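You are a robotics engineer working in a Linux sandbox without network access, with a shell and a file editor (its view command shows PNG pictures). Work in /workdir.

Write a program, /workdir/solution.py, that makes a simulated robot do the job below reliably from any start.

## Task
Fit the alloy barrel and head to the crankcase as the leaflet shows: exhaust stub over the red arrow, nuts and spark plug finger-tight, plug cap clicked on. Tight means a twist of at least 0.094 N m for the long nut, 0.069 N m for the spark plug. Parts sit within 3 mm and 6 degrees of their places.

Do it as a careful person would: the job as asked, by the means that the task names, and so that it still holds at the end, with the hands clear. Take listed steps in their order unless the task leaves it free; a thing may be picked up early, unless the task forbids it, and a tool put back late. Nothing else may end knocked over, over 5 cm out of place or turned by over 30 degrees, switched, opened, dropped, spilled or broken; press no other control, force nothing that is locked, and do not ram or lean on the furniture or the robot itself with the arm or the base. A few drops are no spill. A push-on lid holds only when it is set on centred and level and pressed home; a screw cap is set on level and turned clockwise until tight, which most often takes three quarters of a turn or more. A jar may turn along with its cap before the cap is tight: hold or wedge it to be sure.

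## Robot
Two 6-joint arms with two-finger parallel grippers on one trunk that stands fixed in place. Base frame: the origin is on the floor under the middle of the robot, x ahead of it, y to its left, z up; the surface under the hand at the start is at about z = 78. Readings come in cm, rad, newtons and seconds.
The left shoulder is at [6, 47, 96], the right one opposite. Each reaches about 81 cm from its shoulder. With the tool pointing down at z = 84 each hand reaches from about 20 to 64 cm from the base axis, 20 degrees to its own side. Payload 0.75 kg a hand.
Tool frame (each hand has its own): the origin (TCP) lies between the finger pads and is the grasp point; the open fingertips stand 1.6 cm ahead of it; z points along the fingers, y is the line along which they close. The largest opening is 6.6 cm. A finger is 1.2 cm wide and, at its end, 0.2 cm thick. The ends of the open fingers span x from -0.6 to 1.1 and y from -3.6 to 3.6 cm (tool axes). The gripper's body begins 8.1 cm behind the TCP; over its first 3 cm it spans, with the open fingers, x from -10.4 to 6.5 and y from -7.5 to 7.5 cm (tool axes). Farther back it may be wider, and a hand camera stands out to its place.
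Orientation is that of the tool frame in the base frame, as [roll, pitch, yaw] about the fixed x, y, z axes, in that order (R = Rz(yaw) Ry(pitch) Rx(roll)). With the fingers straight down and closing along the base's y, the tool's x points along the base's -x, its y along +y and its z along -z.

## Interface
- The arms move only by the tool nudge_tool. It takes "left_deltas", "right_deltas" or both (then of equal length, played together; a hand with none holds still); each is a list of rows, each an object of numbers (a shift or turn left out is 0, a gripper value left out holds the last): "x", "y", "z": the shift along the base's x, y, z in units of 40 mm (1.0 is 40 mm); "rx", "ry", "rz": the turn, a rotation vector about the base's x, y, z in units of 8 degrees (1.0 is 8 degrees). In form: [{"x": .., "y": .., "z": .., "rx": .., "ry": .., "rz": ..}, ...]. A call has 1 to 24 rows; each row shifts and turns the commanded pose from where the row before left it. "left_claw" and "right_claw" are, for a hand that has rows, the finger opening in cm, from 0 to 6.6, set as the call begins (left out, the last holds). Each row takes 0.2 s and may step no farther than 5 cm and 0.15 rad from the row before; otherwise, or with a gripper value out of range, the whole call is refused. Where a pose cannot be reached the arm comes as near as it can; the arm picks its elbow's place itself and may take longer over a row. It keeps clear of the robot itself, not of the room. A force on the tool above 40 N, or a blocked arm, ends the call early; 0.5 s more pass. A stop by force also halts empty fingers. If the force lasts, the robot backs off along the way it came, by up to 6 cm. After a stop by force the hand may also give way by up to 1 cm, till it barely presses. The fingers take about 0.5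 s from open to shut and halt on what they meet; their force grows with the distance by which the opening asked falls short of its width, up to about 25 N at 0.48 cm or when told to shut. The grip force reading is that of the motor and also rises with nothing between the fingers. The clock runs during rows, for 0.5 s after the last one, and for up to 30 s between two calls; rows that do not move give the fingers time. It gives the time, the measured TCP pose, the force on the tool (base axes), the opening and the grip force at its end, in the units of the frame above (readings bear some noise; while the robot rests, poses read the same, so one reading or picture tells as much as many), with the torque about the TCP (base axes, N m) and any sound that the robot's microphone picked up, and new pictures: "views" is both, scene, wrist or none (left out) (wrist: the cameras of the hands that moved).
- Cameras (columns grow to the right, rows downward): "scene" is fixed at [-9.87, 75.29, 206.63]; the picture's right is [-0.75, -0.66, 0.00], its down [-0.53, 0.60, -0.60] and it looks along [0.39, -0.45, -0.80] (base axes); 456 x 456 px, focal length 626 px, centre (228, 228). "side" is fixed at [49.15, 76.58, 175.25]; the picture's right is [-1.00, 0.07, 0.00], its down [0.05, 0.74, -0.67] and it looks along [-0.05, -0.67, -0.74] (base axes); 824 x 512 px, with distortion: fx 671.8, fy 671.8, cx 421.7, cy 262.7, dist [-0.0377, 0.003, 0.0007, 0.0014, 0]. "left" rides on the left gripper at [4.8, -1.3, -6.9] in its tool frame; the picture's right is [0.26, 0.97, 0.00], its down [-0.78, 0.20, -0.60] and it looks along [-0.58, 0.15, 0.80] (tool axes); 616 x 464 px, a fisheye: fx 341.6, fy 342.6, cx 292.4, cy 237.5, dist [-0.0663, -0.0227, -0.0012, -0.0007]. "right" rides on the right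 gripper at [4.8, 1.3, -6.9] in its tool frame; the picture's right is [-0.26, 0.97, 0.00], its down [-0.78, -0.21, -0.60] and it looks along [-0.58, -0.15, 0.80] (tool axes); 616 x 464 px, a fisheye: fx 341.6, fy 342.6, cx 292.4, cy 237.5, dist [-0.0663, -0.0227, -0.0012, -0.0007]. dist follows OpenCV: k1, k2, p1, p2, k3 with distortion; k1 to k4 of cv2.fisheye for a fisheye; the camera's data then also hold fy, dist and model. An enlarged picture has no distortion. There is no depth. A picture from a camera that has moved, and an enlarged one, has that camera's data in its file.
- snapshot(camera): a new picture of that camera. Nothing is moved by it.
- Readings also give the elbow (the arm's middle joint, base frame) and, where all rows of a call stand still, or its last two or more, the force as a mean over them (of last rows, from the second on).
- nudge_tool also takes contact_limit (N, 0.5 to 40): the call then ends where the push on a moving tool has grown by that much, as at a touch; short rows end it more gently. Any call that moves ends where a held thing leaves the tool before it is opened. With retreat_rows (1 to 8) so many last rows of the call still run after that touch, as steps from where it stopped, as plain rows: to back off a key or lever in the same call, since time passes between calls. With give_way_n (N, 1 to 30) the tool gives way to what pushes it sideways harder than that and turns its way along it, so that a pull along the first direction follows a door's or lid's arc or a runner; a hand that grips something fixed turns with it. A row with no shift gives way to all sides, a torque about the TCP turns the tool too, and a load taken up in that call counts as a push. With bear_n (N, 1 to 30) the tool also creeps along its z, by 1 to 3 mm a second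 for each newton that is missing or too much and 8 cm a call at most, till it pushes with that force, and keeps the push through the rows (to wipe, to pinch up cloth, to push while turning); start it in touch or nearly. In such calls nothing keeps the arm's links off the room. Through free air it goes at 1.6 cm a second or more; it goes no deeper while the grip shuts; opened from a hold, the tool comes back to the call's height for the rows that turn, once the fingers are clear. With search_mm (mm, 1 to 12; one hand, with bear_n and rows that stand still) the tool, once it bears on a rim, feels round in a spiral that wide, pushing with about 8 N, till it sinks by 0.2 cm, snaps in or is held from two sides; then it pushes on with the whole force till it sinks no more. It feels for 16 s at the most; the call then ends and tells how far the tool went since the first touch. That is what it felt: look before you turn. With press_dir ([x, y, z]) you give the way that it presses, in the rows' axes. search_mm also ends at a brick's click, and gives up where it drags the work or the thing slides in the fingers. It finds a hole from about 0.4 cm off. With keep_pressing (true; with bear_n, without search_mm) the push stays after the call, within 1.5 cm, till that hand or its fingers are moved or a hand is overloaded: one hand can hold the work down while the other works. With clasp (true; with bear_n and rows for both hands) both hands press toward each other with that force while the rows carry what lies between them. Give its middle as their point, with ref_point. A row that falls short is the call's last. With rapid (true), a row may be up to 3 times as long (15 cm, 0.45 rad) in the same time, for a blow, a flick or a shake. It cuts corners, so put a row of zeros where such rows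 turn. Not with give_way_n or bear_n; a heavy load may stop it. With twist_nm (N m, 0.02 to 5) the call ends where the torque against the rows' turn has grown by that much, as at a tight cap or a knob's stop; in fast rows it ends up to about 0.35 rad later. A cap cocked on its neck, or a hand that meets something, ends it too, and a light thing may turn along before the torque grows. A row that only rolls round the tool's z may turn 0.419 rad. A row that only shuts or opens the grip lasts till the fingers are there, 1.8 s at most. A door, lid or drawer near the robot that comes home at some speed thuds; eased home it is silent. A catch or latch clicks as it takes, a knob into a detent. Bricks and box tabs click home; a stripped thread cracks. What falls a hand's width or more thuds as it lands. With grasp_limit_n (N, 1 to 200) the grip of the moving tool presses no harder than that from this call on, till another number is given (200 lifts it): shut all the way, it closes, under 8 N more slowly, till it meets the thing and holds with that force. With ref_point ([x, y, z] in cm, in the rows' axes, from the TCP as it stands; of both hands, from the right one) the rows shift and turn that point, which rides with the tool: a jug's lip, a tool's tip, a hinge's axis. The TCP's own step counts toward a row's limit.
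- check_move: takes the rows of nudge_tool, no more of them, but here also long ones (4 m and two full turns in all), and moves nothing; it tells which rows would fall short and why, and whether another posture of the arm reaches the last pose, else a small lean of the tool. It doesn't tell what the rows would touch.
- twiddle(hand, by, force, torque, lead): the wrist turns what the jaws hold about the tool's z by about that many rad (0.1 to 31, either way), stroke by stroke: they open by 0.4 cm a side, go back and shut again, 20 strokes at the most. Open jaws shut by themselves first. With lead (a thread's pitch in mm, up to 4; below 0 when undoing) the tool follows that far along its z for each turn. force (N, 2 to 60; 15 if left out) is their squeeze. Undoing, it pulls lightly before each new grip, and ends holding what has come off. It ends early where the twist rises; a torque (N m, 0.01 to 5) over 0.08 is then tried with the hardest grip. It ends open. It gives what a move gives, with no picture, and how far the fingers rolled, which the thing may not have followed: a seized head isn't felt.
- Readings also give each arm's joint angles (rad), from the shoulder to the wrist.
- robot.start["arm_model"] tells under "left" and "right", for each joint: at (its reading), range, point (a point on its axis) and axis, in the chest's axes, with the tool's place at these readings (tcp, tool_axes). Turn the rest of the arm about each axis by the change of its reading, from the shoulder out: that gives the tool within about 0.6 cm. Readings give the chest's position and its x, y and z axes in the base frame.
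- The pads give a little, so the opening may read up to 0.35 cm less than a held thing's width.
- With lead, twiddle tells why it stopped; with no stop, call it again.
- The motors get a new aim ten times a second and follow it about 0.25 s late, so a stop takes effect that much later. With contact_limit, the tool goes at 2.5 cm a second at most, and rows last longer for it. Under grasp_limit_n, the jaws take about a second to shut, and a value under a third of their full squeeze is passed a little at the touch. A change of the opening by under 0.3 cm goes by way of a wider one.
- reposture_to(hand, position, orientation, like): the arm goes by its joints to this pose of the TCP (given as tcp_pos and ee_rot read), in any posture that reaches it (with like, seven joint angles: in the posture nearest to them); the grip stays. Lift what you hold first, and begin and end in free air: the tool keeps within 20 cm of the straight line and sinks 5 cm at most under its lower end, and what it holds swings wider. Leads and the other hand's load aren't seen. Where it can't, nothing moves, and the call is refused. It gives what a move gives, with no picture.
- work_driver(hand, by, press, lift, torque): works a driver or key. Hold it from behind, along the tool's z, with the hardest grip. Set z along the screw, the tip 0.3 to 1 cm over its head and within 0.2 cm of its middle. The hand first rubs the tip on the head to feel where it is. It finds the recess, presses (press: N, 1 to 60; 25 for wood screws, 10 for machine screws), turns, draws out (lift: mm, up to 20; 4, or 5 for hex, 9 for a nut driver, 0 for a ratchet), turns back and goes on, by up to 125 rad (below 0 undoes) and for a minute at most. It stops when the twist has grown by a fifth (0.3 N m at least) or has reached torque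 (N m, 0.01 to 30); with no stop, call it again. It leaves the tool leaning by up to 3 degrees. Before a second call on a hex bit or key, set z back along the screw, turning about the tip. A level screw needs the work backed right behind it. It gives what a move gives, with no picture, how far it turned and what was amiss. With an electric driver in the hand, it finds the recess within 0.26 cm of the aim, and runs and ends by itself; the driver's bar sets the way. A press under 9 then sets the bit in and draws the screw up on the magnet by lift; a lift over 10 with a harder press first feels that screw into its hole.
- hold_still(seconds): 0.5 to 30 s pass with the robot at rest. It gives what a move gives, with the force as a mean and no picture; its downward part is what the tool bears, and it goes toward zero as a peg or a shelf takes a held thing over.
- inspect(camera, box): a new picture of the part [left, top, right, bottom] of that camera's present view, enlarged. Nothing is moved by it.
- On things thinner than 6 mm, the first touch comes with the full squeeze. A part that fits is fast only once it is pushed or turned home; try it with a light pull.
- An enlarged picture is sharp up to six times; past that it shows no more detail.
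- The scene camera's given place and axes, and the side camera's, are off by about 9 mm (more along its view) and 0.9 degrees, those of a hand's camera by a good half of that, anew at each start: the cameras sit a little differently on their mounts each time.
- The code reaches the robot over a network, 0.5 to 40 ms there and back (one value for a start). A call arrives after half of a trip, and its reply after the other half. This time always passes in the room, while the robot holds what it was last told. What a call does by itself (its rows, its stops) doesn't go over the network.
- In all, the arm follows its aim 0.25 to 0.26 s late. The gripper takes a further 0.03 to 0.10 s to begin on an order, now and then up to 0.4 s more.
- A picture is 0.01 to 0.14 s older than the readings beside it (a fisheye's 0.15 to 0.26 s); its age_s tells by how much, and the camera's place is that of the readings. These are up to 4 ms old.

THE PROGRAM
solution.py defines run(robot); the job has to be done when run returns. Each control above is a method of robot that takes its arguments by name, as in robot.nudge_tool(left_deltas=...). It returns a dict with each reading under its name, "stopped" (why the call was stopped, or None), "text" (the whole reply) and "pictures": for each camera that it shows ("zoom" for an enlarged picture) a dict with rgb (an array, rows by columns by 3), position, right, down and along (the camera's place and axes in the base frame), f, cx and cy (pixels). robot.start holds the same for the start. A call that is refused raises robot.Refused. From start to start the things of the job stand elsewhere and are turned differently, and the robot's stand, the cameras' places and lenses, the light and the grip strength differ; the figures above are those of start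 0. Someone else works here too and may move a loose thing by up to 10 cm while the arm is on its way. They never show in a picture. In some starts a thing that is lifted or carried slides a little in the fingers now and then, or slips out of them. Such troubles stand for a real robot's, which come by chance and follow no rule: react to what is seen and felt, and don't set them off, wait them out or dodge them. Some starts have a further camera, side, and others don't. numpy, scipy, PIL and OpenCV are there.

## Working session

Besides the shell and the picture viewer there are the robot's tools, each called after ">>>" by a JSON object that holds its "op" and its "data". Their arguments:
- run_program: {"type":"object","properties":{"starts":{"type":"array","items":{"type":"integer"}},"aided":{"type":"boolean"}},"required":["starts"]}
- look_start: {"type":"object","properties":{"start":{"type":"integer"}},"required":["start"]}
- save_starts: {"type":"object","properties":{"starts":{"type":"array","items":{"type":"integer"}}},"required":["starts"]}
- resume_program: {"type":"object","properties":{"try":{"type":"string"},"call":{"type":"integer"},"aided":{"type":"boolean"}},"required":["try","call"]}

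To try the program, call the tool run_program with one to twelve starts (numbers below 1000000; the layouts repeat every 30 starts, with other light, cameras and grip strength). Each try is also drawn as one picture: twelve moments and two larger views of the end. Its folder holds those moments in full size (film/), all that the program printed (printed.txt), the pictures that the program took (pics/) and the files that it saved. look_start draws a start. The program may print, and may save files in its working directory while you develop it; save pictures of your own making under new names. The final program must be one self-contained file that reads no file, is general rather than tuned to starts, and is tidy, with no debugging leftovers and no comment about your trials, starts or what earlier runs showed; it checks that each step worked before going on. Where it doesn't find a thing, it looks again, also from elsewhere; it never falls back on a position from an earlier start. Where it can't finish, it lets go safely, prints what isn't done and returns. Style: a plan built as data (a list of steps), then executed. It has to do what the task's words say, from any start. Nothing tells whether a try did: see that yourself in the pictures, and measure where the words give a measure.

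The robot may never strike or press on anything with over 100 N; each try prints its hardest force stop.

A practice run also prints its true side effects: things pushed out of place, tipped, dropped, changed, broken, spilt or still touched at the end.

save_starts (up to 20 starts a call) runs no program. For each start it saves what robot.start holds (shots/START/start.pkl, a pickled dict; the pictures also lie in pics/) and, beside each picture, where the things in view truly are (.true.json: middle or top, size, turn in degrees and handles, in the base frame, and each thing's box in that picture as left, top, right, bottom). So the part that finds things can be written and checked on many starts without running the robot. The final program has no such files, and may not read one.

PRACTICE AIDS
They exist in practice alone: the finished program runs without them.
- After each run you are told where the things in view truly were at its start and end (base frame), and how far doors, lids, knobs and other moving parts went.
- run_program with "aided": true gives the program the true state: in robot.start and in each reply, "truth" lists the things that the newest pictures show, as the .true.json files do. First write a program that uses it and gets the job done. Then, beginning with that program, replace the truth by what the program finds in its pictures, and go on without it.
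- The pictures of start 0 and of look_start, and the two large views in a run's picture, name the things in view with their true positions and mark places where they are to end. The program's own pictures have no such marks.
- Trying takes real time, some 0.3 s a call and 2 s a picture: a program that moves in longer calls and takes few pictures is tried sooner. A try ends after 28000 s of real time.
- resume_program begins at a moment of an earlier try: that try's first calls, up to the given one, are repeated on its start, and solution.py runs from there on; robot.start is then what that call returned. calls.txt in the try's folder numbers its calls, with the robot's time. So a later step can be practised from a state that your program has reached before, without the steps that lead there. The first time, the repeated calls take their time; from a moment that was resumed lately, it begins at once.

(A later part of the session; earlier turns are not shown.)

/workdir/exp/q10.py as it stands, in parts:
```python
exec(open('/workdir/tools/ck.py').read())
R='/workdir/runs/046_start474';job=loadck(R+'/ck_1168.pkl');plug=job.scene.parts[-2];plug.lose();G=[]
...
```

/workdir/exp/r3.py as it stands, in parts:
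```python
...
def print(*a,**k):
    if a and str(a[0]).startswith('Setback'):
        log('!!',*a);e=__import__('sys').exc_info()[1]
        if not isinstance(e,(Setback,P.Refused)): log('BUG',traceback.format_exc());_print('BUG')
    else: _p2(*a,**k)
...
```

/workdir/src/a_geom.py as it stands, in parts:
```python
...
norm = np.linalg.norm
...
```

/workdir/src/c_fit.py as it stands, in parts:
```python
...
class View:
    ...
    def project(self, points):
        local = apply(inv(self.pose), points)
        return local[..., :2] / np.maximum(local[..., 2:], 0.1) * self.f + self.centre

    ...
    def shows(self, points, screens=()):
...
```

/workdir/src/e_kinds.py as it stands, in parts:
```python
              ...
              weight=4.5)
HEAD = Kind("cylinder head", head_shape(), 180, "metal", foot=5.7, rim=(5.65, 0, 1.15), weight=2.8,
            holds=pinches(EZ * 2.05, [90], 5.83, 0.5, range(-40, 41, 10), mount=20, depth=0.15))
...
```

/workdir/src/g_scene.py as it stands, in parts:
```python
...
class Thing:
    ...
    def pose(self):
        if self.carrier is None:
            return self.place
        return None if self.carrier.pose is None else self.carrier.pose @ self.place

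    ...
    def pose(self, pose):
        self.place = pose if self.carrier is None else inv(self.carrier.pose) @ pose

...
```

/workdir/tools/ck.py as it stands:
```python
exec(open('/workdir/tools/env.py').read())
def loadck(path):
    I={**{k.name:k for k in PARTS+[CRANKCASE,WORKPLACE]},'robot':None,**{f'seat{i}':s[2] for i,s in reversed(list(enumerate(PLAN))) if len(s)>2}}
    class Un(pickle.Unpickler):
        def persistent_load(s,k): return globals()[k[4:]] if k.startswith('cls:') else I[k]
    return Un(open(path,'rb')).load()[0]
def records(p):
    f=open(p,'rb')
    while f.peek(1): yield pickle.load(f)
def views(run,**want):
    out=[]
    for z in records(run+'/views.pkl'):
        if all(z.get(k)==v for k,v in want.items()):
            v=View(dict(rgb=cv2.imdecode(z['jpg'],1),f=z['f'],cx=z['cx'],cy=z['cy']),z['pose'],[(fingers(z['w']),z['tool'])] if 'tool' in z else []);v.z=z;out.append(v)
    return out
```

```bash
cd /workdir && cat src/c_fit.py; grep -n "class Shape" -A75 src/a_geom.py
```

```text
# ---------------------------------------------------------------- fitting shapes to pictures

class View:
    """An undistorted picture, its camera's pose, and the things that may hide others in it."""

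    def __init__(self, picture, pose, screens=()):
        self.rgb = picture["rgb"]
        self.f = picture["f"]
        self.centre = np.array([picture["cx"], picture["cy"]]) - 0.5
        self.size = np.array(self.rgb.shape[1::-1])
        self.pose = pose
        self.screens = list(screens)
        self.tones = cv2.GaussianBlur(100 * np.log(self.rgb.astype(np.float32) + 40), (0, 0), 0.9)
        self._slopes = {}

    def project(self, points):
        local = apply(inv(self.pose), points)
        return local[..., :2] / np.maximum(local[..., 2:], 0.1) * self.f + self.centre

    def rays(self, pixels):
        return unit(at_height((np.atleast_2d(pixels) - self.centre) / self.f, 1)) @ self.pose[:3, :3].T

    def on_level(self, pixels, z):
        """Where the rays through these pixels meet the level z."""
        rays, eye = self.rays(pixels), self.pose[:3, 3]
        return eye + rays * (z - eye[2]) / np.minimum(rays[:, 2:], -0.02)

    def shows(self, points, screens=()):
        pixels = self.project(points)
        shown = ((pixels > 3) & (pixels < self.size - 4)).all(axis=1)
        for shape, pose in self.screens + list(screens):
            if shown.any():
                back = inv(pose)
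                shown[shown] = ~shape.hides(apply(back, points[shown]),
                                            apply(back, self.pose[:3, 3]), grow=0.06)
        return shown

    def outline(self, shape, pose, screens=()):
        """The shape's visible edge points (own frame), their pixels and the edges' normals."""
        points, tangents = shape.outline(apply(inv(pose), self.pose[:3, 3]))
        shown = self.shows(apply(pose, points), screens)
        points, tangents = points[shown], tangents[shown]
        pixels = self.project(apply(pose, points))
        along = unit(self.project(apply(pose, points + 0.01 * tangents)) - pixels)
        return points, pixels, along[:, ::-1] * [-1, 1]

    def sample(self, image, pixels):
        return cv2.remap(image, pixels.astype(np.float32), None, cv2.INTER_LINEAR,
                         borderMode=cv2.BORDER_REPLICATE)

    def edges_near(self, pixels, normals, reach):
        """Offsets along the normals, and strengths (0 to 1), of the picture's edges nearby."""
        steps = np.arange(-reach - 2, reach + 3)
        comb = pixels[:, None] + steps[:, None] * normals[:, None]
        side = normals[:, None, ::-1] * [-1.5, 1.5]
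        tones = sum(self.sample(self.tones, comb + k * side) for k in (-1, 0, 1)) / 3
        slope = norm(tones[:, 2:] - tones[:, :-2], axis=2) / 2
        before, here, after = slope[:, :-2], slope[:, 1:-1], slope[:, 2:]
        peak = (here > before) & (here >= after) & (here > 1.2)
        offsets = steps[2:-2] + 0.5 * (after - before) / np.maximum(2 * here - before - after, 1e-6)
        return np.where(peak, offsets, 0), peak * here ** 2 / (here ** 2 + 25)

    def slopes(self, scale):
        """For eight directions, how clear an edge across that direction each pixel shows."""
        if scale not in self._slopes:
            small = cv2.resize(self.tones, None, fx=1 / scale, fy=1 / scale,
                               interpolation=cv2.INTER_AREA)
            gx, gy = (cv2.Sobel(small, -1, *d) / 8 for d in ((1, 0), (0, 1)))
            xx, xy, yy = (gx * gx).sum(axis=2), (gx * gy).sum(axis=2), (gy * gy).sum(axis=2)
            power = xx + yy + 1e-6
            angles = np.arange(8, dtype=np.float32)[:, None, None] * np.float32(np.pi / 4)
            agree = (np.cos(angles) * (xx - yy) + np.sin(angles) * 2 * xy) / power
            self._slopes[scale] = (np.maximum(agree, 0) ** 2 - 0.2) * power / (power + 20) / 0.8
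        return self._slopes[scale]

    def best_shift(self, pixels, normals, reach, scale):
        """The shift, within reach pixels, that lays an outline best on edges, and its score."""
        slopes, r = self.slopes(scale), int(np.ceil(reach / scale))
        slopes = np.pad(slopes, ((0, 0), (r, r + 1), (r, r + 1)))
        cells = np.round((pixels + 0.5) / scale - 0.5).astype(int)
        bins = np.round(np.arctan2(normals[:, 1], normals[:, 0]) * 8 / np.pi).astype(int) % 8
        total = np.zeros((2 * r + 1, 2 * r + 1), np.float32)
        for (x, y), k in zip(cells, bins):
            total += slopes[k, y:y + 2 * r + 1, x:x + 2 * r + 1]
        _, score, _, where = cv2.minMaxLoc(total)
        return (np.array(where) - r) * scale, score / max(len(cells), 1)


class Fit:
    """A fitted pose, its information matrix (own frame), and how many edge points agree."""

    def __init__(self, pose, information=None, share=0.0, count=0):
        self.pose, self.information, self.share, self.count = pose, information, share, count


def doubt(pose, place, tilt, yaw=None, height=None, about=(0, 0, 0)):
    """Information matrix (own frame) of a pose known this well (cm, degrees) at one of its points."""
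    spread = np.r_[place, place, place if height is None else height,
                   np.array([tilt, tilt, tilt if yaw is None else yaw]) * DEG]
    to_base = np.kron(np.eye(2), pose[:3, :3])
    to_base[:3, 3:] = pose[:3, :3] @ np.cross(np.eye(3), about).T
    return to_base.T @ np.diag(spread ** -2.0) @ to_base


def slide_onto(view, shape, pose, reach, grain=0.15, level=False, screens=()):
    """Moves a pose across the view, by up to reach cm, to where its outline meets most edges."""
    points, pixels, normals = view.outline(shape, pose, screens)
    if len(points) < 12:
        return pose, 0.0
    middle = apply(pose, points.mean(axis=0))
    per_cm = view.f / max(apply(inv(view.pose), middle)[2], 1)
    step, score = view.best_shift(pixels, normals, min(reach * per_cm, 300),
                                  int(np.clip(round(grain * per_cm), 1, 12)))
    if level:
        moved = view.on_level(view.project(middle) + step, middle[2])[0] - middle
    else:
        moved = view.pose[:3, :2] @ step / per_cm
    return shift(moved) @ pose, score


def edge_rates(view, pose, points, normals):
    """How far (pixels) each edge point moves along its normal with each of the pose's freedoms."""
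    relative = inv(view.pose) @ pose
    local = apply(relative, points)
    depth = local[:, 2:]
    rate = np.c_[normals, -(normals * local[:, :2] / depth).sum(axis=1)] * view.f / depth
    rate = rate @ relative[:3, :3]
    return np.c_[rate, np.cross(points, rate)]


def fit_shape(views, shape, pose, prior, reach=0.3, screens=(), mean=None):
    """Refines a pose, at most reach cm off, till the shape's outline lies on the pictures' edges."""
    mean = pose if mean is None else mean
    fit = Fit(pose)
    for width in (reach, reach / 2, reach / 4, reach / 8, 0):
        rates, offsets, strengths, sigmas = [], [], [], []
        for view in views:
            points, pixels, normals = view.outline(shape, pose, screens)
            if len(points) < 8:
                continue
            rate = edge_rates(view, pose, points, normals)
            sigma = np.clip(max(width / 2, 0.015) * np.median(norm(rate[:, :3], axis=1)), 0.8, 20)
            offset, strength = view.edges_near(pixels, normals, int(2.5 * sigma + 2))
            best = np.argsort(-strength, axis=1)[:, :5]
            rates.append(rate)
            offsets.append(np.take_along_axis(offset, best, axis=1))
            strengths.append(np.take_along_axis(strength, best, axis=1))
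            sigmas.append(np.full((len(points), 1), sigma))
        if not rates:
            return Fit(pose)
        rate, offset, strength, sigma = map(np.concatenate, (rates, offsets, strengths, sigmas))
        step, drift = np.zeros(6), six_of(inv(mean) @ pose)
        for _ in range(6):
            near = np.exp(-0.5 * ((offset - (rate @ step)[:, None]) / sigma) ** 2)
            match = strength * near
            match /= match.sum(axis=1, keepdims=True) + 0.1
            information = rate.T @ (rate * match.sum(axis=1, keepdims=True) / sigma ** 2)
            pull = rate.T @ (match * offset / sigma ** 2).sum(axis=1)
            step = np.linalg.solve(information + prior, pull - prior @ drift)
        pose = pose @ pose_of(step)
        agree = ((near > 0.3) & (strength > 0.12)).any(axis=1)
        fit = Fit(pose, information, agree.mean(), agree.sum())
    return fit
141:class Shape:
142-    """A rigid thing: points on its edges and round flanks, and convex solids that fill it."""
143-
144-    def __init__(self, spacing):
145-        self.spacing = spacing
146-        self.edges = np.zeros((0, 6))     # point, tangent
147-        self.flanks = np.zeros((0, 8))    # point on the axis, axis, radius, slope
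148-        self.planes = np.zeros((0, 4))    # of all solids; inside is negative
149-        self.firsts = []                  # each solid's first plane
150-        self.solids = []                  # each solid's corners
151-
152-    def _along(self, length):
153-        count = max(1, int(length / self.spacing + 0.37))
154-        return (np.arange(count)[:, None] + 0.5) / count
155-
156-    def line(self, a, b):
157-        a, b = np.asarray(a, float), np.asarray(b, float)
158-        points = a + self._along(norm(b - a)) * (b - a)
159-        self.edges = np.r_[self.edges, np.c_[points, np.tile(unit(b - a), (len(points), 1))]]
160-        return self
161-
162-    def loop(self, outline, z):
163-        points = at_height(outline, z)
164-        for a, b in zip(points, np.roll(points, -1, axis=0)):
165-            self.line(a, b)
166-        return self
167-
168-    def circle(self, radius, z, centre=(0, 0)):
169-        spokes = ring(1, max(14, int(2 * np.pi * radius / self.spacing)))
170-        tangents = at_height(spokes[:, ::-1] * [-1, 1], 0)
171-        self.edges = np.r_[self.edges, np.c_[at_height(spokes * radius + centre, z), tangents]]
172-        return self
173-
174-    def solid(self, corners):
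175-        planes = np.unique(ConvexHull(corners).equations.round(6), axis=0)
176-        self.firsts.append(len(self.planes))
177-        self.planes = np.r_[self.planes, planes]
178-        self.solids.append(corners)
179-        return self
180-
181-    def prism(self, outline, z0, z1):
182-        return self.solid(np.r_[at_height(outline, z0), at_height(outline, z1)])
183-
184-    def cone(self, r0, z0, r1, z1, centre=(0, 0)):
185-        part = self._along(z1 - z0)
186-        rows = np.tile([*centre, z0, 0, 0, 1, r0, (r1 - r0) / (z1 - z0)], (len(part), 1))
187-        rows[:, [2, 6]] += part * [z1 - z0, r1 - r0]
188-        self.flanks = np.r_[self.flanks, rows]
189-        sides = 8 if max(r0, r1) < 0.4 else 14
190-        return self.solid(np.r_[at_height(ring(r0, sides, centre), z0),
191-                                at_height(ring(r1, sides, centre), z1)])
192-
193-    def add(self, other, pose):
194-        """Joins another shape, placed at pose, to this one."""
195-        r, e, f = pose[:3, :3].T, other.edges, other.flanks
196-        self.edges = np.r_[self.edges, np.c_[apply(pose, e[:, :3]), e[:, 3:] @ r]]
197-        self.flanks = np.r_[self.flanks, np.c_[apply(pose, f[:, :3]), f[:, 3:6] @ r, f[:, 6:]]]
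198-        self.firsts += [len(self.planes) + k for k in other.firsts]
199-        self.planes = np.r_[self.planes, other.planes @ inv(pose)]
200-        self.solids += [apply(pose, corners) for corners in other.solids]
201-        return self
202-
203-    def hides(self, points, eye, grow=-0.015):
204-        """Which of the points cannot be seen from the eye, all in the shape's own frame."""
205-        start = (points @ self.planes[:, :3].T + self.planes[:, 3] - grow).astype(np.float32)
206-        rate = ((eye - points) @ self.planes[:, :3].T).astype(np.float32)
207-        cross = -start / np.where(rate == 0, np.float32(1e-9), rate)
208-        enter = np.maximum.reduceat(np.where(rate < 0, cross, 0), self.firsts, axis=1)
209-        leave = np.minimum.reduceat(np.where(rate < 0, 1, cross), self.firsts, axis=1)
210-        return (np.maximum(enter, 0) < np.minimum(leave, 1)).any(axis=1)
211-
212-    def gap(self, points):
213-        """About how far each point lies outside the shape; negative inside."""
214-        outside = points @ self.planes[:, :3].T + self.planes[:, 3]
215-        return np.maximum.reduceat(outside, self.firsts, axis=1).min(axis=1)
216-
```

```bash
cd /workdir && export OMP_NUM_THREADS=1 OPENBLAS_NUM_THREADS=1 && cat > /tmp/a.py <<'E'
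exec(open('tools/ck.py').read())
tiles=[]
for run,n0 in (('608',747),('629',199),('613',206)):
    vs=[v for v in views('runs/055_start'+run) if v.z['n']>n0]
    t=None
    for v in vs:
        for x in v.z['truth']:
            if x['name']=='cylinder head': t=x
    print(run,{k:t[k] for k in t if k!='box'})
    c=np.array(t['centre']);got=[]
    for v in vs:
        p=v.project(c);d=norm(c-v.pose[:3,3]);r=9*v.f/d
        if v.shows(c[None]).all() and (p>r*.6).all() and (p<v.size-r*.6).all(): got.append((r,v,p))
    print([(g[1].z['n'],g[1].z['tag'][:9],int(g[0])) for g in got])
    got.sort(key=lambda g:-g[0])
    for r,v,p in got[:2]+got[len(got)//2:len(got)//2+1]+got[-1:]:
        M=np.array([[190/r,0,190-p[0]*190/r],[0,190/r,190-p[1]*190/r]])
        im=cv2.warpAffine(v.rgb,M,(380,380));cv2.putText(im,f"{run} {v.z['n']}",(5,20),0,.6,(255,255,0),2);tiles.append(im)
cv2.imwrite('/tmp/m.png',np.vstack([np.hstack(tiles[i:i+4]) for i in range(0,12,4)])[...,::-1])
E
python3 /tmp/a.py
```

```text
608 {'name': 'cylinder head', 'centre': [63.6, -36.2, 79.7], 'size': [11.3, 11.3, 3.0], 'yaw': -173.0, 'tilt': 178, 'foot_top_z': [78.0, 81.4]}
[(762, 'sweep', 122), (766, 'sweep', 112), (776, 'sweep', 67), (796, '? cylinde', 147), (799, 'sweep', 113), (827, 'sweep', 94), (828, '? cylinde', 269), (831, 'sweep', 118), (838, 'sweep', 91), (839, '? cylinde', 159), (846, '? cylinde', 199), (856, '? cylinde', 222), (862, '? cylinde', 289), (875, 'sweep', 122), (876, '? cylinde', 272), (879, '? cylinde', 275), (883, '? cylinde', 266), (898, '? cylinde', 162), (913, '? cylinde', 217), (916, '? cylinde', 286), (923, '? cylinde', 174), (950, 'sweep', 116), (951, '? cylinde', 263), (954, '? cylinde', 284), (958, '? cylinde', 192), (962, '? cylinde', 274), (991, 'sweep', 111), (1009, 'sweep',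 51), (1016, 'sweep', 115), (1017, '? cylinde', 239), (1026, '? cylinde', 229), (1051, '? cylinde', 169), (1072, 'sweep', 98), (1096, 'sweep', 113), (1097, '? cylinde', 249), (1100, '? cylinde', 282), (1121, 'sweep', 121), (1122, '? cylinde', 207), (1125, '? cylinde', 288), (1145, '? cylinde', 289), (1151, 'sweep', 123), (1152, '? cylinde', 159), (1166, 'sweep', 112), (1167, '? cylinde', 259), (1170, '? cylinde', 275), (1194, 'sweep', 117), (1195, '? cylinde', 246), (1198, '? cylinde', 288), (1226, 'sweep', 127), (1234, 'sweep', 85), (1235, '? cylinde', 162), (1241, 'sweep', 71), (1261, 'sweep', 115), (1262, '? cylinde', 250), (1295, 'sweep', 84), (1302, 'sweep', 122), (1303, '? cylinde', 220), (1306, '? cylinde', 285), (1309, 'sweep', 111), (1330, '? cylinde', 152), (1379, 'sweep', 88), (1384, 'sweep', 97), (1385, '? cylinde', 172), (1398, 'sweep', 81), (1399, '? cylinde', 254), (1423, 'sweep', 115), (1424, '? cylinde', 268)]
629 {'name': 'cylinder head', 'centre': [59.9, -48.3, 79.7], 'size': [11.3, 11.3, 3.0], 'yaw': 94.0, 'tilt': 177, 'foot_top_z': [77.9, 81.5]}
[(221, '? cylinde', 66), (229, 'sweep', 105), (244, 'sweep', 107), (245, '? cylinde', 240), (248, 'sweep', 90), (249, '? cylinde', 312), (265, 'sweep', 111), (266, '? cylinde', 242), (285, '? cylinde', 293), (295, 'sweep', 74), (296, '? cylinde', 305), (299, 'sweep', 112), (300, '? cylinde', 305), (310, 'sweep', 112), (311, '? cylinde', 255), (314, '? cylinde', 275), (330, '? cylinde', 303), (359, 'sweep', 92), (377, 'sweep', 103), (378, '? cylinde', 224), (387, 'sweep', 123), (402, '? cylinde', 299), (418, 'sweep', 123), (419, '? cylinde', 196), (458, 'sweep', 108), (459, '? cylinde', 166), (470, 'sweep', 111), (471, '? cylinde', 268), (490, 'sweep', 85), (491, '? cylinde', 210), (494, 'sweep', 107), (512, 'sweep',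 93), (513, '? cylinde', 316), (516, 'sweep', 118), (524, '? cylinde', 144), (544, '? cylinde', 292), (552, 'sweep', 109), (553, '? cylinde', 248), (556, '? cylinde', 272), (572, '? cylinde', 290), (581, 'sweep', 103), (582, '? cylinde', 206), (592, 'sweep', 95), (603, '? cylinde', 276), (610, 'sweep', 100), (611, '? cylinde', 318), (617, 'sweep', 110), (618, '? cylinde', 249), (621, '? cylinde', 285), (634, '? cylinde', 289), (637, 'sweep', 103), (647, '? cylinde', 200)]
613 {'name': 'cylinder head', 'centre': [41.6, -37.7, 83.7], 'size': [11.3, 11.3, 3.0], 'yaw': -111.0, 'tilt': 73, 'foot_top_z': [76.9, 90.5]}
[(218, 'sweep', 123), (219, '? cylinde', 265), (223, '? cylinde', 193), (289, 'sweep', 115), (290, '? cylinde', 257), (293, '? cylinde', 318), (305, 'sweep', 115), (306, '? cylinde', 347), (331, 'sweep', 102), (361, 'sweep', 114), (362, '? cylinde', 266), (366, '? cylinde', 336), (394, 'sweep', 126), (395, '? cylinde', 231), (437, 'sweep', 111), (438, '? cylinde', 266), (459, 'sweep', 118), (464, '? cylinde', 191), (506, 'sweep', 134), (507, '? cylinde', 302), (529, 'sweep', 113), (562, 'sweep', 45), (576, 'sweep', 124), (577, '? cylinde', 243), (580, '? cylinde', 341), (585, '? cylinde', 186), (588, '? cylinde', 344), (625, '? cylinde', 180), (628, '? cylinde', 346), (645, '? cylinde', 162), (671, 'sweep', 130), (689, 'sweep', 109), (735, 'sweep', 115), (736, '? cylinde', 261), (739, '? cylinde', 325), (743, '? cylinde', 171), (746, '? cylinde', 328), (760, 'sweep', 107), (806, 'sweep', 124), (807, '? cylinde', 245), (823, '? cylinde', 196), (829, 'sweep', 109), (841, 'sweep', 122), (842, '? cylinde', 260), (845, '? cylinde', 321)]
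```

View /tmp/m.png

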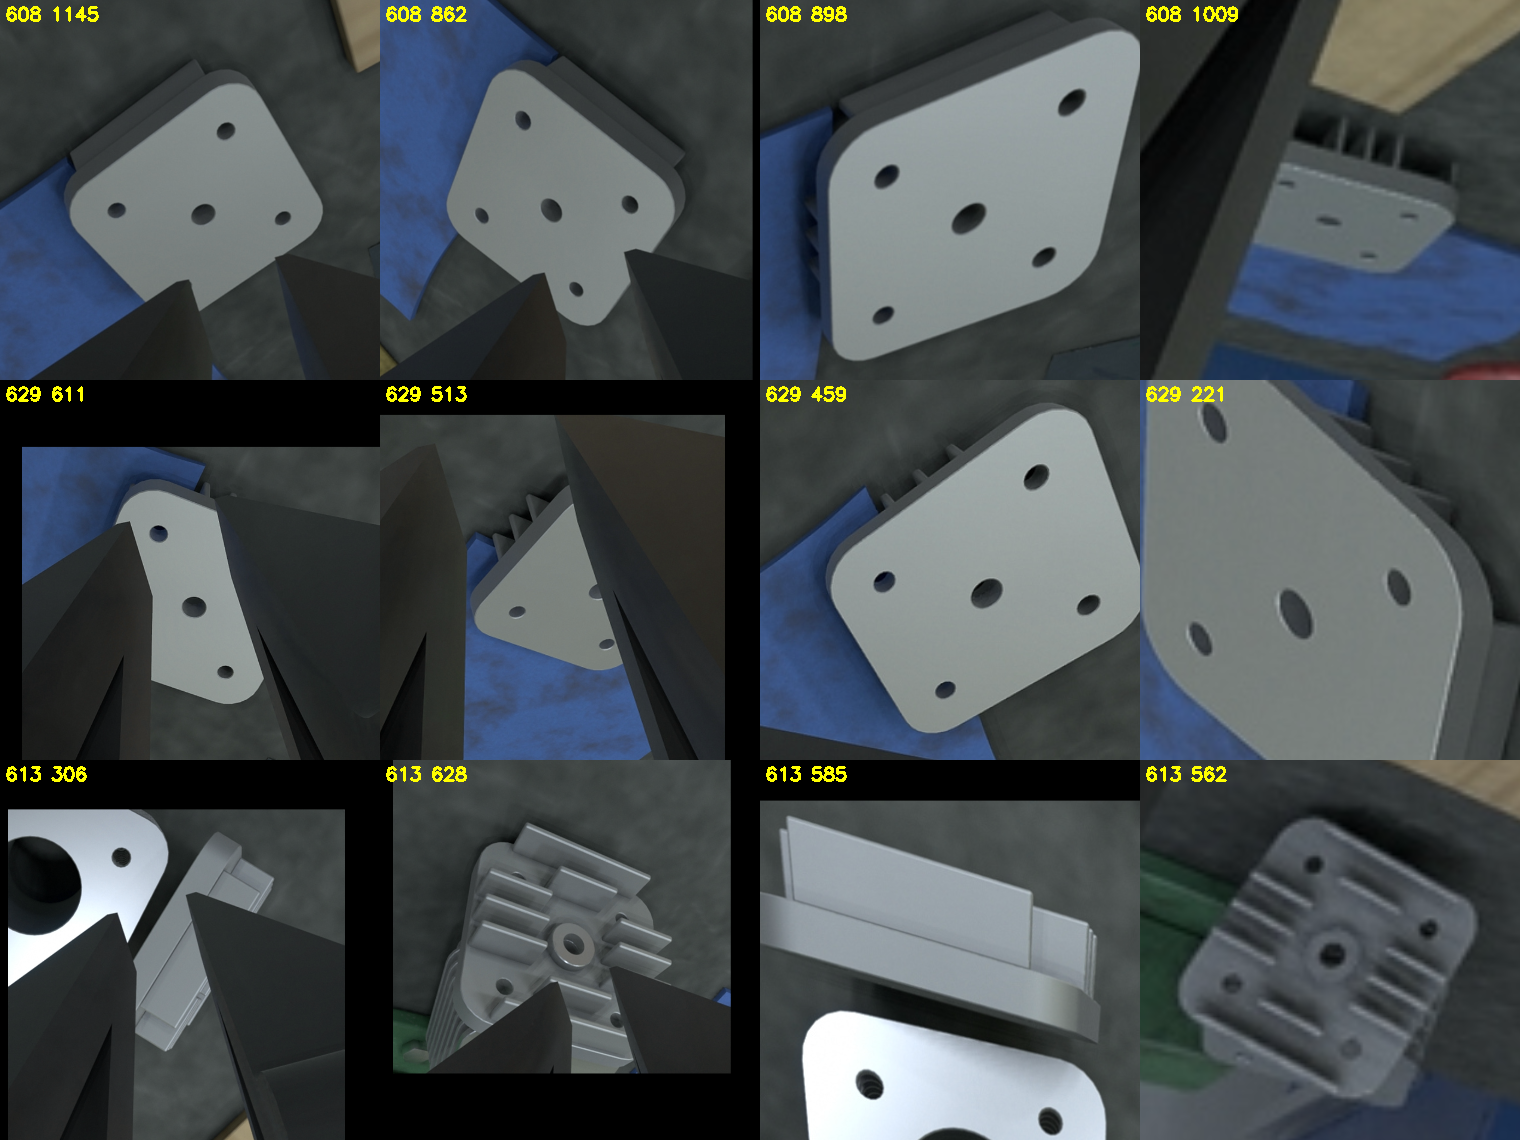

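```bash
cd /workdir && cat src/b_arm.py
```

```text
# ---------------------------------------------------------------- the arms

UPPER_ARM, ELBOW_CRANK, FOREARM, HAND_LENGTH = 30.0, 5.955, 30.0, 19.96
LINKS = [(0, 0, 0), (0, 0, 0), (ELBOW_CRANK, 0, UPPER_ARM), (0, 0, FOREARM), (0, 0, 0),
         (0, 0, HAND_LENGTH)]
JOINT_AXES = [2, 1, 1, 2, 1, 2]
LOWEST = np.array([-2.9, -1.4, 0.5, -2.0, 0.25, -2.95])
HIGHEST = np.array([2.9, 1.17, 2.3, 2.0, 2.14, 2.95])
PLAY = np.array([0.001, 0.009, 0.004, 0.001, 0.001, 0.001])     # by which friction holds a joint back
SAG = np.array([0, 0.015, 0.007, 0, 0.003, 0])                  # and by which the arm's weight does
WEIGHTS = np.array([0, 0, 11.5, 11.1, 0, 5.3])     # N, of the arm, as if borne at its joints
HEAVY, STALL = 13.3, 14.5           # N m under which the shoulder rises only slowly, and not at all
STIFFNESS = 5.0                     # N per cm that the tool is held back, at the least
TRUNK = np.array([17, 22, 83])      # its front, its sides and the top of its ledge
HEEL = np.array([-8.2, 0, -13])     # the block on the back of the hand
FULL_OPENING = 6.6
TIP = 1.6                           # the fingertips, ahead of the tool's origin
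PAD = np.array([0.32, 0, TIP])      # the middle of their ends
SPINDLE = frame(PAD, PAD + HAND_LENGTH * EZ, EX)      # the line to them from the wrist
ROW_KEYS, ROW_UNITS = ("x", "y", "z", "rx", "ry", "rz"), np.repeat([4, 8 * DEG], 3)


class Setback(Exception):
    """Something did not go as planned, and may be tried again."""


def link_poses(q):
    """The poses of the six links, from the shoulder; the last is the tool's."""
    poses, pose = [], np.eye(4)
    for angle, offset, axis in zip(q, LINKS, JOINT_AXES):
        c, s, (x, y, z) = math.cos(angle), math.sin(angle), offset
        pose = pose @ np.array([[c, -s, 0, x], [s, c, 0, y], [0, 0, 1, z], [0, 0, 0, 1]] if axis == 2
                               else [[c, 0, s, x], [0, 1, 0, y], [-s, 0, c, z], [0, 0, 0, 1]])
        poses.append(pose)
    return poses


def joint_rates(q, point=(0, 0, 0)):
    """How a point of the tool shifts, and the tool turns, with each joint (base axes)."""
    poses = link_poses(q)
    axes = np.array([pose[:3, k] for pose, k in zip(poses, JOINT_AXES)])
    levers = apply(poses[-1], point) - np.array([pose[:3, 3] for pose in poses])
    return np.c_[np.cross(axes, levers), axes].T


def joints_for(pose):
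    """The elbow-up joint angles for a tool pose given from the shoulder, or None."""
    x, y, z = pose[:3, 3] - HAND_LENGTH * pose[:3, 2]
    upper, crank = math.hypot(UPPER_ARM, ELBOW_CRANK), math.atan2(ELBOW_CRANK, UPPER_ARM)
    cosine = (x * x + y * y + z * z - upper ** 2 - FOREARM ** 2) / (2 * upper * FOREARM)
    if abs(cosine) >= 1:
        return None
    bend = math.acos(cosine)
    lean = (math.atan2(math.hypot(x, y), z)
            - math.atan2(FOREARM * math.sin(bend), upper + FOREARM * cosine))
    q = [math.atan2(y, x), lean - crank, bend + crank]
    r = link_poses(q)[-1][:3, :3].T @ pose[:3, :3]
    return np.array(q + [math.atan2(r[1, 2], r[0, 2]), math.acos(max(-1, min(r[2, 2], 1))),
                         math.atan2(r[2, 1], -r[2, 0])])


def lens_pixels(picture, local):
    """Where points, given in a hand camera's axes, lie in its fisheye picture."""
    angle = np.arctan2(norm(local[:, :2], axis=1), local[:, 2])[:, None]
    angle = np.minimum(angle, 1.3)
    bent = angle * (1 + sum(k * angle ** (2 * i + 2) for i, k in enumerate(picture["dist"])))
    return unit(local[:, :2]) * bent * [picture["f"], picture["fy"]] + [picture["cx"], picture["cy"]]


class Arm:
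    """One arm: its readings, the errors that they bear, and its plain moves."""

    def __init__(self, robot, side):
        self.robot, self.side = robot, side
        self.outward = 1 if side == "left" else -1
        self.shoulder = np.add(robot.start["chest position"],
                               robot.start["arm_model"][side]["point"][1])
        self.errors = np.zeros(15)        # joint offsets, shift of the stand, pose of the camera
        self.slack = np.zeros(6)          # where each joint's aim lies within its play
        self.drag = 0.0                   # the upward force that is read in a free descent
        self.steady = False               # whether it has come to rest for a picture
        self.shut = False                 # whether the fingers squeeze
        self.held = self.pinch = None     # the thing in the fingers, and how it was taken
        self.grip = None                  # its pose in the tool
        self.sounds = []                  # what was heard while it moved
        self.take(robot.start)
        self.aim = self.q                 # the commanded joint angles
        self.adrift = True                # whether they are only roughly known
        self.lens = robot.start["pictures"][side]
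        self.mount = inv(self.tool()) @ frame(self.lens["position"], self.lens["along"],
                                              self.lens["right"])

    def take(self, reply):
        """Notes the readings of a reply; the tool's place refines the coarse joint angles."""
        def reading(name):
            return np.array(reply[f"{self.side}_{name}"], float)
        q = np.delete(reading("joint angles"), 2) * np.where(np.equal(JOINT_AXES, 2), -self.outward, 1)
        roll, pitch, yaw = reading("ee_rot")
        tool = link_poses(q)[-1]
        miss = np.r_[reading("tcp_pos") - self.shoulder - tool[:3, 3],
                     turn_of(turn(EZ * yaw) @ turn(EY * pitch) @ turn(EX * roll) @ inv(tool))]
        weights = np.array([0.07, 0.07, 0.07, 1, 1, 1])
        rates = joint_rates(q) * weights[:, None]
        self.q = q + np.linalg.solve(rates.T @ rates + np.eye(6), rates.T @ (miss * weights))
        self.force = reading("mean force" if f"{self.side}_mean force" in reply else "wrist_force")
        self.torque = reading("wrist_torque")
        self.opening = float(reading("gripper_width"))
        self.sounds += [line for line in reply["text"].splitlines() if line.startswith("heard")]
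        self.reply = reply

    def heard(self, sound):
        return any(sound in line for line in self.sounds)

    def stand(self):
        return shift(self.shoulder + self.errors[6:9])

    def tool(self, q=None):
        return self.stand() @ link_poses((self.q if q is None else q) + self.errors[:6])[-1]

    def eye(self):
        """The camera's pose in the tool."""
        return pose_of(self.errors[9:]) @ self.mount

    def load(self):
        """Points all over the thing in the fingers, in the tool's frame; None without one."""
        return apply(self.grip, self.held.kind.skin) if self.held else None

    def burden(self, q):
        """The torque that the arm and its load put on the shoulder."""
        poses = link_poses(q)
        moment = WEIGHTS @ [pose[:3, 3] for pose in poses]
        if self.held:
            moment += self.held.kind.weight * apply(poses[-1] @ self.grip, self.held.kind.middle)
        return moment[:2] @ [math.cos(q[0]), math.sin(q[0])] / 100

    def rates(self, point=(0, 0, 0), q=None):
        return joint_rates((self.q if q is None else q) + self.errors[:6], point)

    def solve(self, pose, leeway=0.0):
        """The joint readings at which the tool truly has this pose, or None."""
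        q = joints_for(inv(self.stand()) @ pose)
        wrist, heel = apply(pose, [-HAND_LENGTH * EZ, HEEL]) + 15 * leeway * EX
        if q is None or wrist[0] < TRUNK[0] + 3 or norm(np.maximum(np.abs(heel) - TRUNK, 0)) < 6.5:
            return None
        q -= self.errors[:6]
        return q if (q > LOWEST - leeway).all() and (q < HIGHEST + leeway).all() else None

    def bearing(self, point):
        return math.atan2(point[1] - self.shoulder[1], point[0] - self.shoulder[0])

    def leaning(self, point, lean=0.0, roll=0.0, sway=0.0):
        """The tool's pose at a point: downward, but leaning away from the shoulder and sideways."""
        return (shift(point) @ turn(EZ * self.bearing(point)) @ turn(EX * sway)
                @ turn(EY * (np.pi - lean)) @ turn(EZ * roll))

    def anchor(self):
        """Commands the present posture outright if the aim is not well known; only for free air."""
        if self.adrift:
            aim = self.q - SAG
            pose = shift(self.shoulder) @ link_poses(aim)[-1]
            with contextlib.suppress(self.robot.Refused):
                self.take(self.robot.reposture_to(
                    hand=self.side, position=pose[:3, 3].tolist(), like=list(self.reply[f"{self.side}_joint angles"]),
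                    orientation=Rotation.from_matrix(pose[:3, :3]).as_euler("xyz").tolist()))
                self.aim, self.slack, self.adrift = aim, np.zeros(6), bool(self.reply["stopped"])

    def command(self, aims, claw=None, **options):
        """Takes the aim through these joint angles, one a row."""
        poses = [link_poses(q)[-1] for q in [self.aim, *aims]]
        steps = [np.r_[(b - a)[:3, 3], turn_of(b @ inv(a))] for a, b in zip(poses, poses[1:])]
        rows = [dict(zip(ROW_KEYS, (step / ROW_UNITS).round(6).tolist())) for step in steps]
        self.steady = False
        if claw is not None:
            options[f"{self.side}_claw"] = float(np.clip(claw, 0, FULL_OPENING))
        for first in range(0, len(rows), 24):
            self.take(self.robot.nudge_tool(**{f"{self.side}_deltas": rows[first:first + 24]}, **options))
            self.aim = aims[:first + 24][-1]
            stop = self.reply["stopped"] or "at the end of its reach" * ("out of reach" in self.reply["text"])
            if stop:
                self.aim, self.slack, self.adrift = self.q, np.zeros(6), True
                if "torque grew" in stop:
                    return
                raise Setback(f"the {self.side} arm was {stop}")

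    def send(self, goals, **options):
        """Moves through these joint angles, one a row, taking up the play of joints that turn back."""
        last, lead, aims = self.q, self.lead() - self.slack, []
        for goal in goals:
            play = PLAY * [1, max(self.burden(goal), 5) / 8.5, 1, 1, 1, 1]
            play = np.where(goal == last, np.inf, play)
            self.slack, last = np.clip(self.slack + 2 * (goal - last), -play, play), goal
            aims.append(goal + lead + self.slack)
        self.command(aims, **options)

    def stay(self, rows=1, **options):
        self.send([self.q] * rows, **options)

    def jaws(self, opening):
        if self.shut or opening == 0 or abs(opening - self.opening) > 0.1:
            self.shut = opening == 0
            self.stay(3, claw=opening)

    def lead(self):
        return self.aim - self.q

    def ease(self, lead):
        """Takes a push off the tool, by going back to the lead that its aim had before."""
        self.command(np.linspace(self.aim, self.q + lead, 4)[1:])

    def follow(self, path, speed=18.0, **options):
        """Moves along a path of joint angles, at most this fast (cm/s), easing in and out."""
        corners = np.array([self.q] + list(path))
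        dense = np.concatenate([np.linspace(a, b, int(np.abs(b - a).max() / 0.05) + 1, endpoint=False)
                                for a, b in zip(corners, corners[1:])] + [corners[-1:]])
        poses = [link_poses(q)[-1] for q in dense]
        steps = np.array([apart(a, b) for a, b in zip(poses, poses[1:])]) / [0.2 * speed, 0.118]
        turns = np.diff(dense, axis=0)
        rises = -turns[:, 1] / [0.014 * max(STALL - self.burden(q), 0.35) for q in dense[:-1]]
        gone = np.r_[0, np.cumsum(np.c_[steps, np.abs(turns) / 0.2, rises].max(axis=1) + 1e-9)]
        for count in itertools.count(1):
            paces = np.minimum(1, 0.5 * np.minimum(np.arange(count) + 1, count - np.arange(count)))
            if paces.sum() >= gone[-1]:
                break
        marks = np.cumsum(paces) / paces.sum() * gone[-1]
        self.send(np.array([np.interp(marks, gone, joint) for joint in dense.T]).T, **options)

    def line(self, start, end, leeway=0.0):
        """The joint angles along the straight way between two poses, or None."""
        length, angle = apart(start, end)
        parts = np.linspace(0, 1, int(max(length / 1.5, angle / 0.15)) + 2)[1:]
        path = [self.solve(blend(start, end, part), leeway) for part in parts]
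        if any(q is None for q in path) or np.abs(np.diff(path, axis=0)).max(initial=0) > 1:
            return None
        return path

    def straight(self, pose, speed=8.0, **options):
        path = self.line(self.tool(), pose, leeway=0.05)
        if path is None:
            raise Setback(f"the {self.side} arm cannot reach far enough")
        self.follow(path, speed, **options)

    def lift(self, by, speed=8.0):
        self.straight(shift(0, 0, by) @ self.tool(), speed)

    def hoist(self, by):
        """Raises the tool; by the elbow alone if the shoulder is heavily laden, and by the shoulder
        alone if the arm is stretched."""
        q = self.solve(shift(0, 0, by) @ self.tool(), 0.05)
        if self.burden(self.q) > HEAVY and self.q[2] > 0.5:
            q = self.q + min(by / FOREARM, self.q[2] - 0.45) * np.array([0, 0, -1, 0, 1, 0])
        self.follow([self.q + by / 50 * np.array([0, -1, 0, 0, 1, 0]) if q is None else q], 5.0)

    def roll(self, angle, pace, twist):
        """Turns about the upright spindle, by pace (rad) a row; tells whether it met with a twist (N m)."""
        borne, lead = np.sign(angle) * self.torque[2], self.lead()
        if borne > twist + 0.04:
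            return True
        spindle = link_poses(self.aim)[-1] @ SPINDLE
        self.command([joints_for(spindle @ turn(EZ * part) @ inv(SPINDLE))
                      for part in np.linspace(0, angle, int(abs(angle) / pace) + 2)[1:]],
                     twist_nm=float(np.clip(twist - borne, 0.07, twist + 0.05)), rapid=pace > 0.14)
        if not self.reply["stopped"]:
            return False
        self.ease(lead)
        return True

    def poise(self, pose, within, point=(0, 0, 0), tries=12):
        """Comes down to a pose, noting what force the joints' friction feigns, and settles there."""
        self.straight(pose, 5.0)
        self.drag = self.force[2]
        self.settle(pose, within, point, tries)

    def sink(self, height, push=7.0):
        """Goes straight down to a height, or till something holds it up with this force (N), which
        it then takes off again. Tells how far above the height it is left. The force shows in its
        reading, or else in how far the tool falls short."""
        start, lead = self.tool(), self.lead()
        left, short, pushed = start[2, 3] - height, -0.3, 0.0
        for _ in range(30):
            if left < 0.04:
                break
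            step, before = np.clip(max(min(left, 0.6), left / 3), 0.15, 1.2), left
            goal = blend(self.tool(), start, 0.5)
            goal[2, 3] = height + left - step
            self.straight(goal, 3.0)
            left = self.tool()[2, 3] - height
            short += step - (before - left)
            pushed = max(self.force[2] - self.drag, STIFFNESS * short)
            if pushed < 3 and before - left > 0.5 * step:
                lead, short = self.lead(), min(short, 0)
            elif pushed > push * (1 if before - left < 0.5 * step else 1.6):
                break
        if pushed > 3:
            self.ease(lead)
        return left

    def settle(self, pose, within=0.06, point=(0, 0, 0), tries=12):
        """Works against the joints' friction till a point of the tool is this near to its goal.
        The last millimetres sideways are left to the wrist, whose joints stick least."""
        for attempt in range(tries):
            tool = self.tool()
            miss = np.r_[apply(pose, point) - apply(tool, point), turn_of(pose @ inv(tool))]
            rough = abs(miss[2]) > 0.1 + within + 0.03 * attempt or norm(miss[3:]) > (
                0.008 + 0.06 * within + 0.002 * attempt)
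            if not rough and norm(miss[:2]) < within:
                return True
            step, rates = np.zeros(6), self.rates(point)
            if rough or norm(miss[:2]) > 0.3:
                step = np.linalg.solve(rates, miss)
            else:
                step[3:5] = np.linalg.solve(rates[:2, 3:5], miss[:2]) * 0.6
            self.follow([self.q + step * min(1, 0.15 / np.abs(step).max())], speed=8.0)
        return False

    def look(self, points, margin):
        """An enlarged picture, by this hand's camera, of some points and a margin round them;
        None if they are out of view."""
        for _ in range(6):
            if not self.steady:
                before = self.q
                self.stay()
                self.steady = np.abs(self.q - before)[:3].max() < 0.006
        camera = self.tool() @ self.eye()
        local = apply(inv(camera), np.atleast_2d(points))
        pixels, size = lens_pixels(self.lens, local), np.array(self.lens["rgb"].shape[1::-1])
        inside = ((pixels > 0) & (pixels < size)).all(axis=1)
        if not inside.any():
            return None
        low, high = pixels[inside].min(axis=0), pixels[inside].max(axis=0)
        half = (high - low).max() / 2 + np.arctan(margin / norm(local.mean(axis=0))) * self.lens["f"]
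        half = np.clip(half, 35, 190)
        middle = np.clip((low + high) / 2, half, size - half)
        box = np.r_[middle - half, middle + half].round().astype(int).tolist()
        picture = self.robot.inspect(camera=self.side, box=box)["pictures"]["zoom"]
        return View(picture, camera, [(fingers(self.opening), self.tool())])
```

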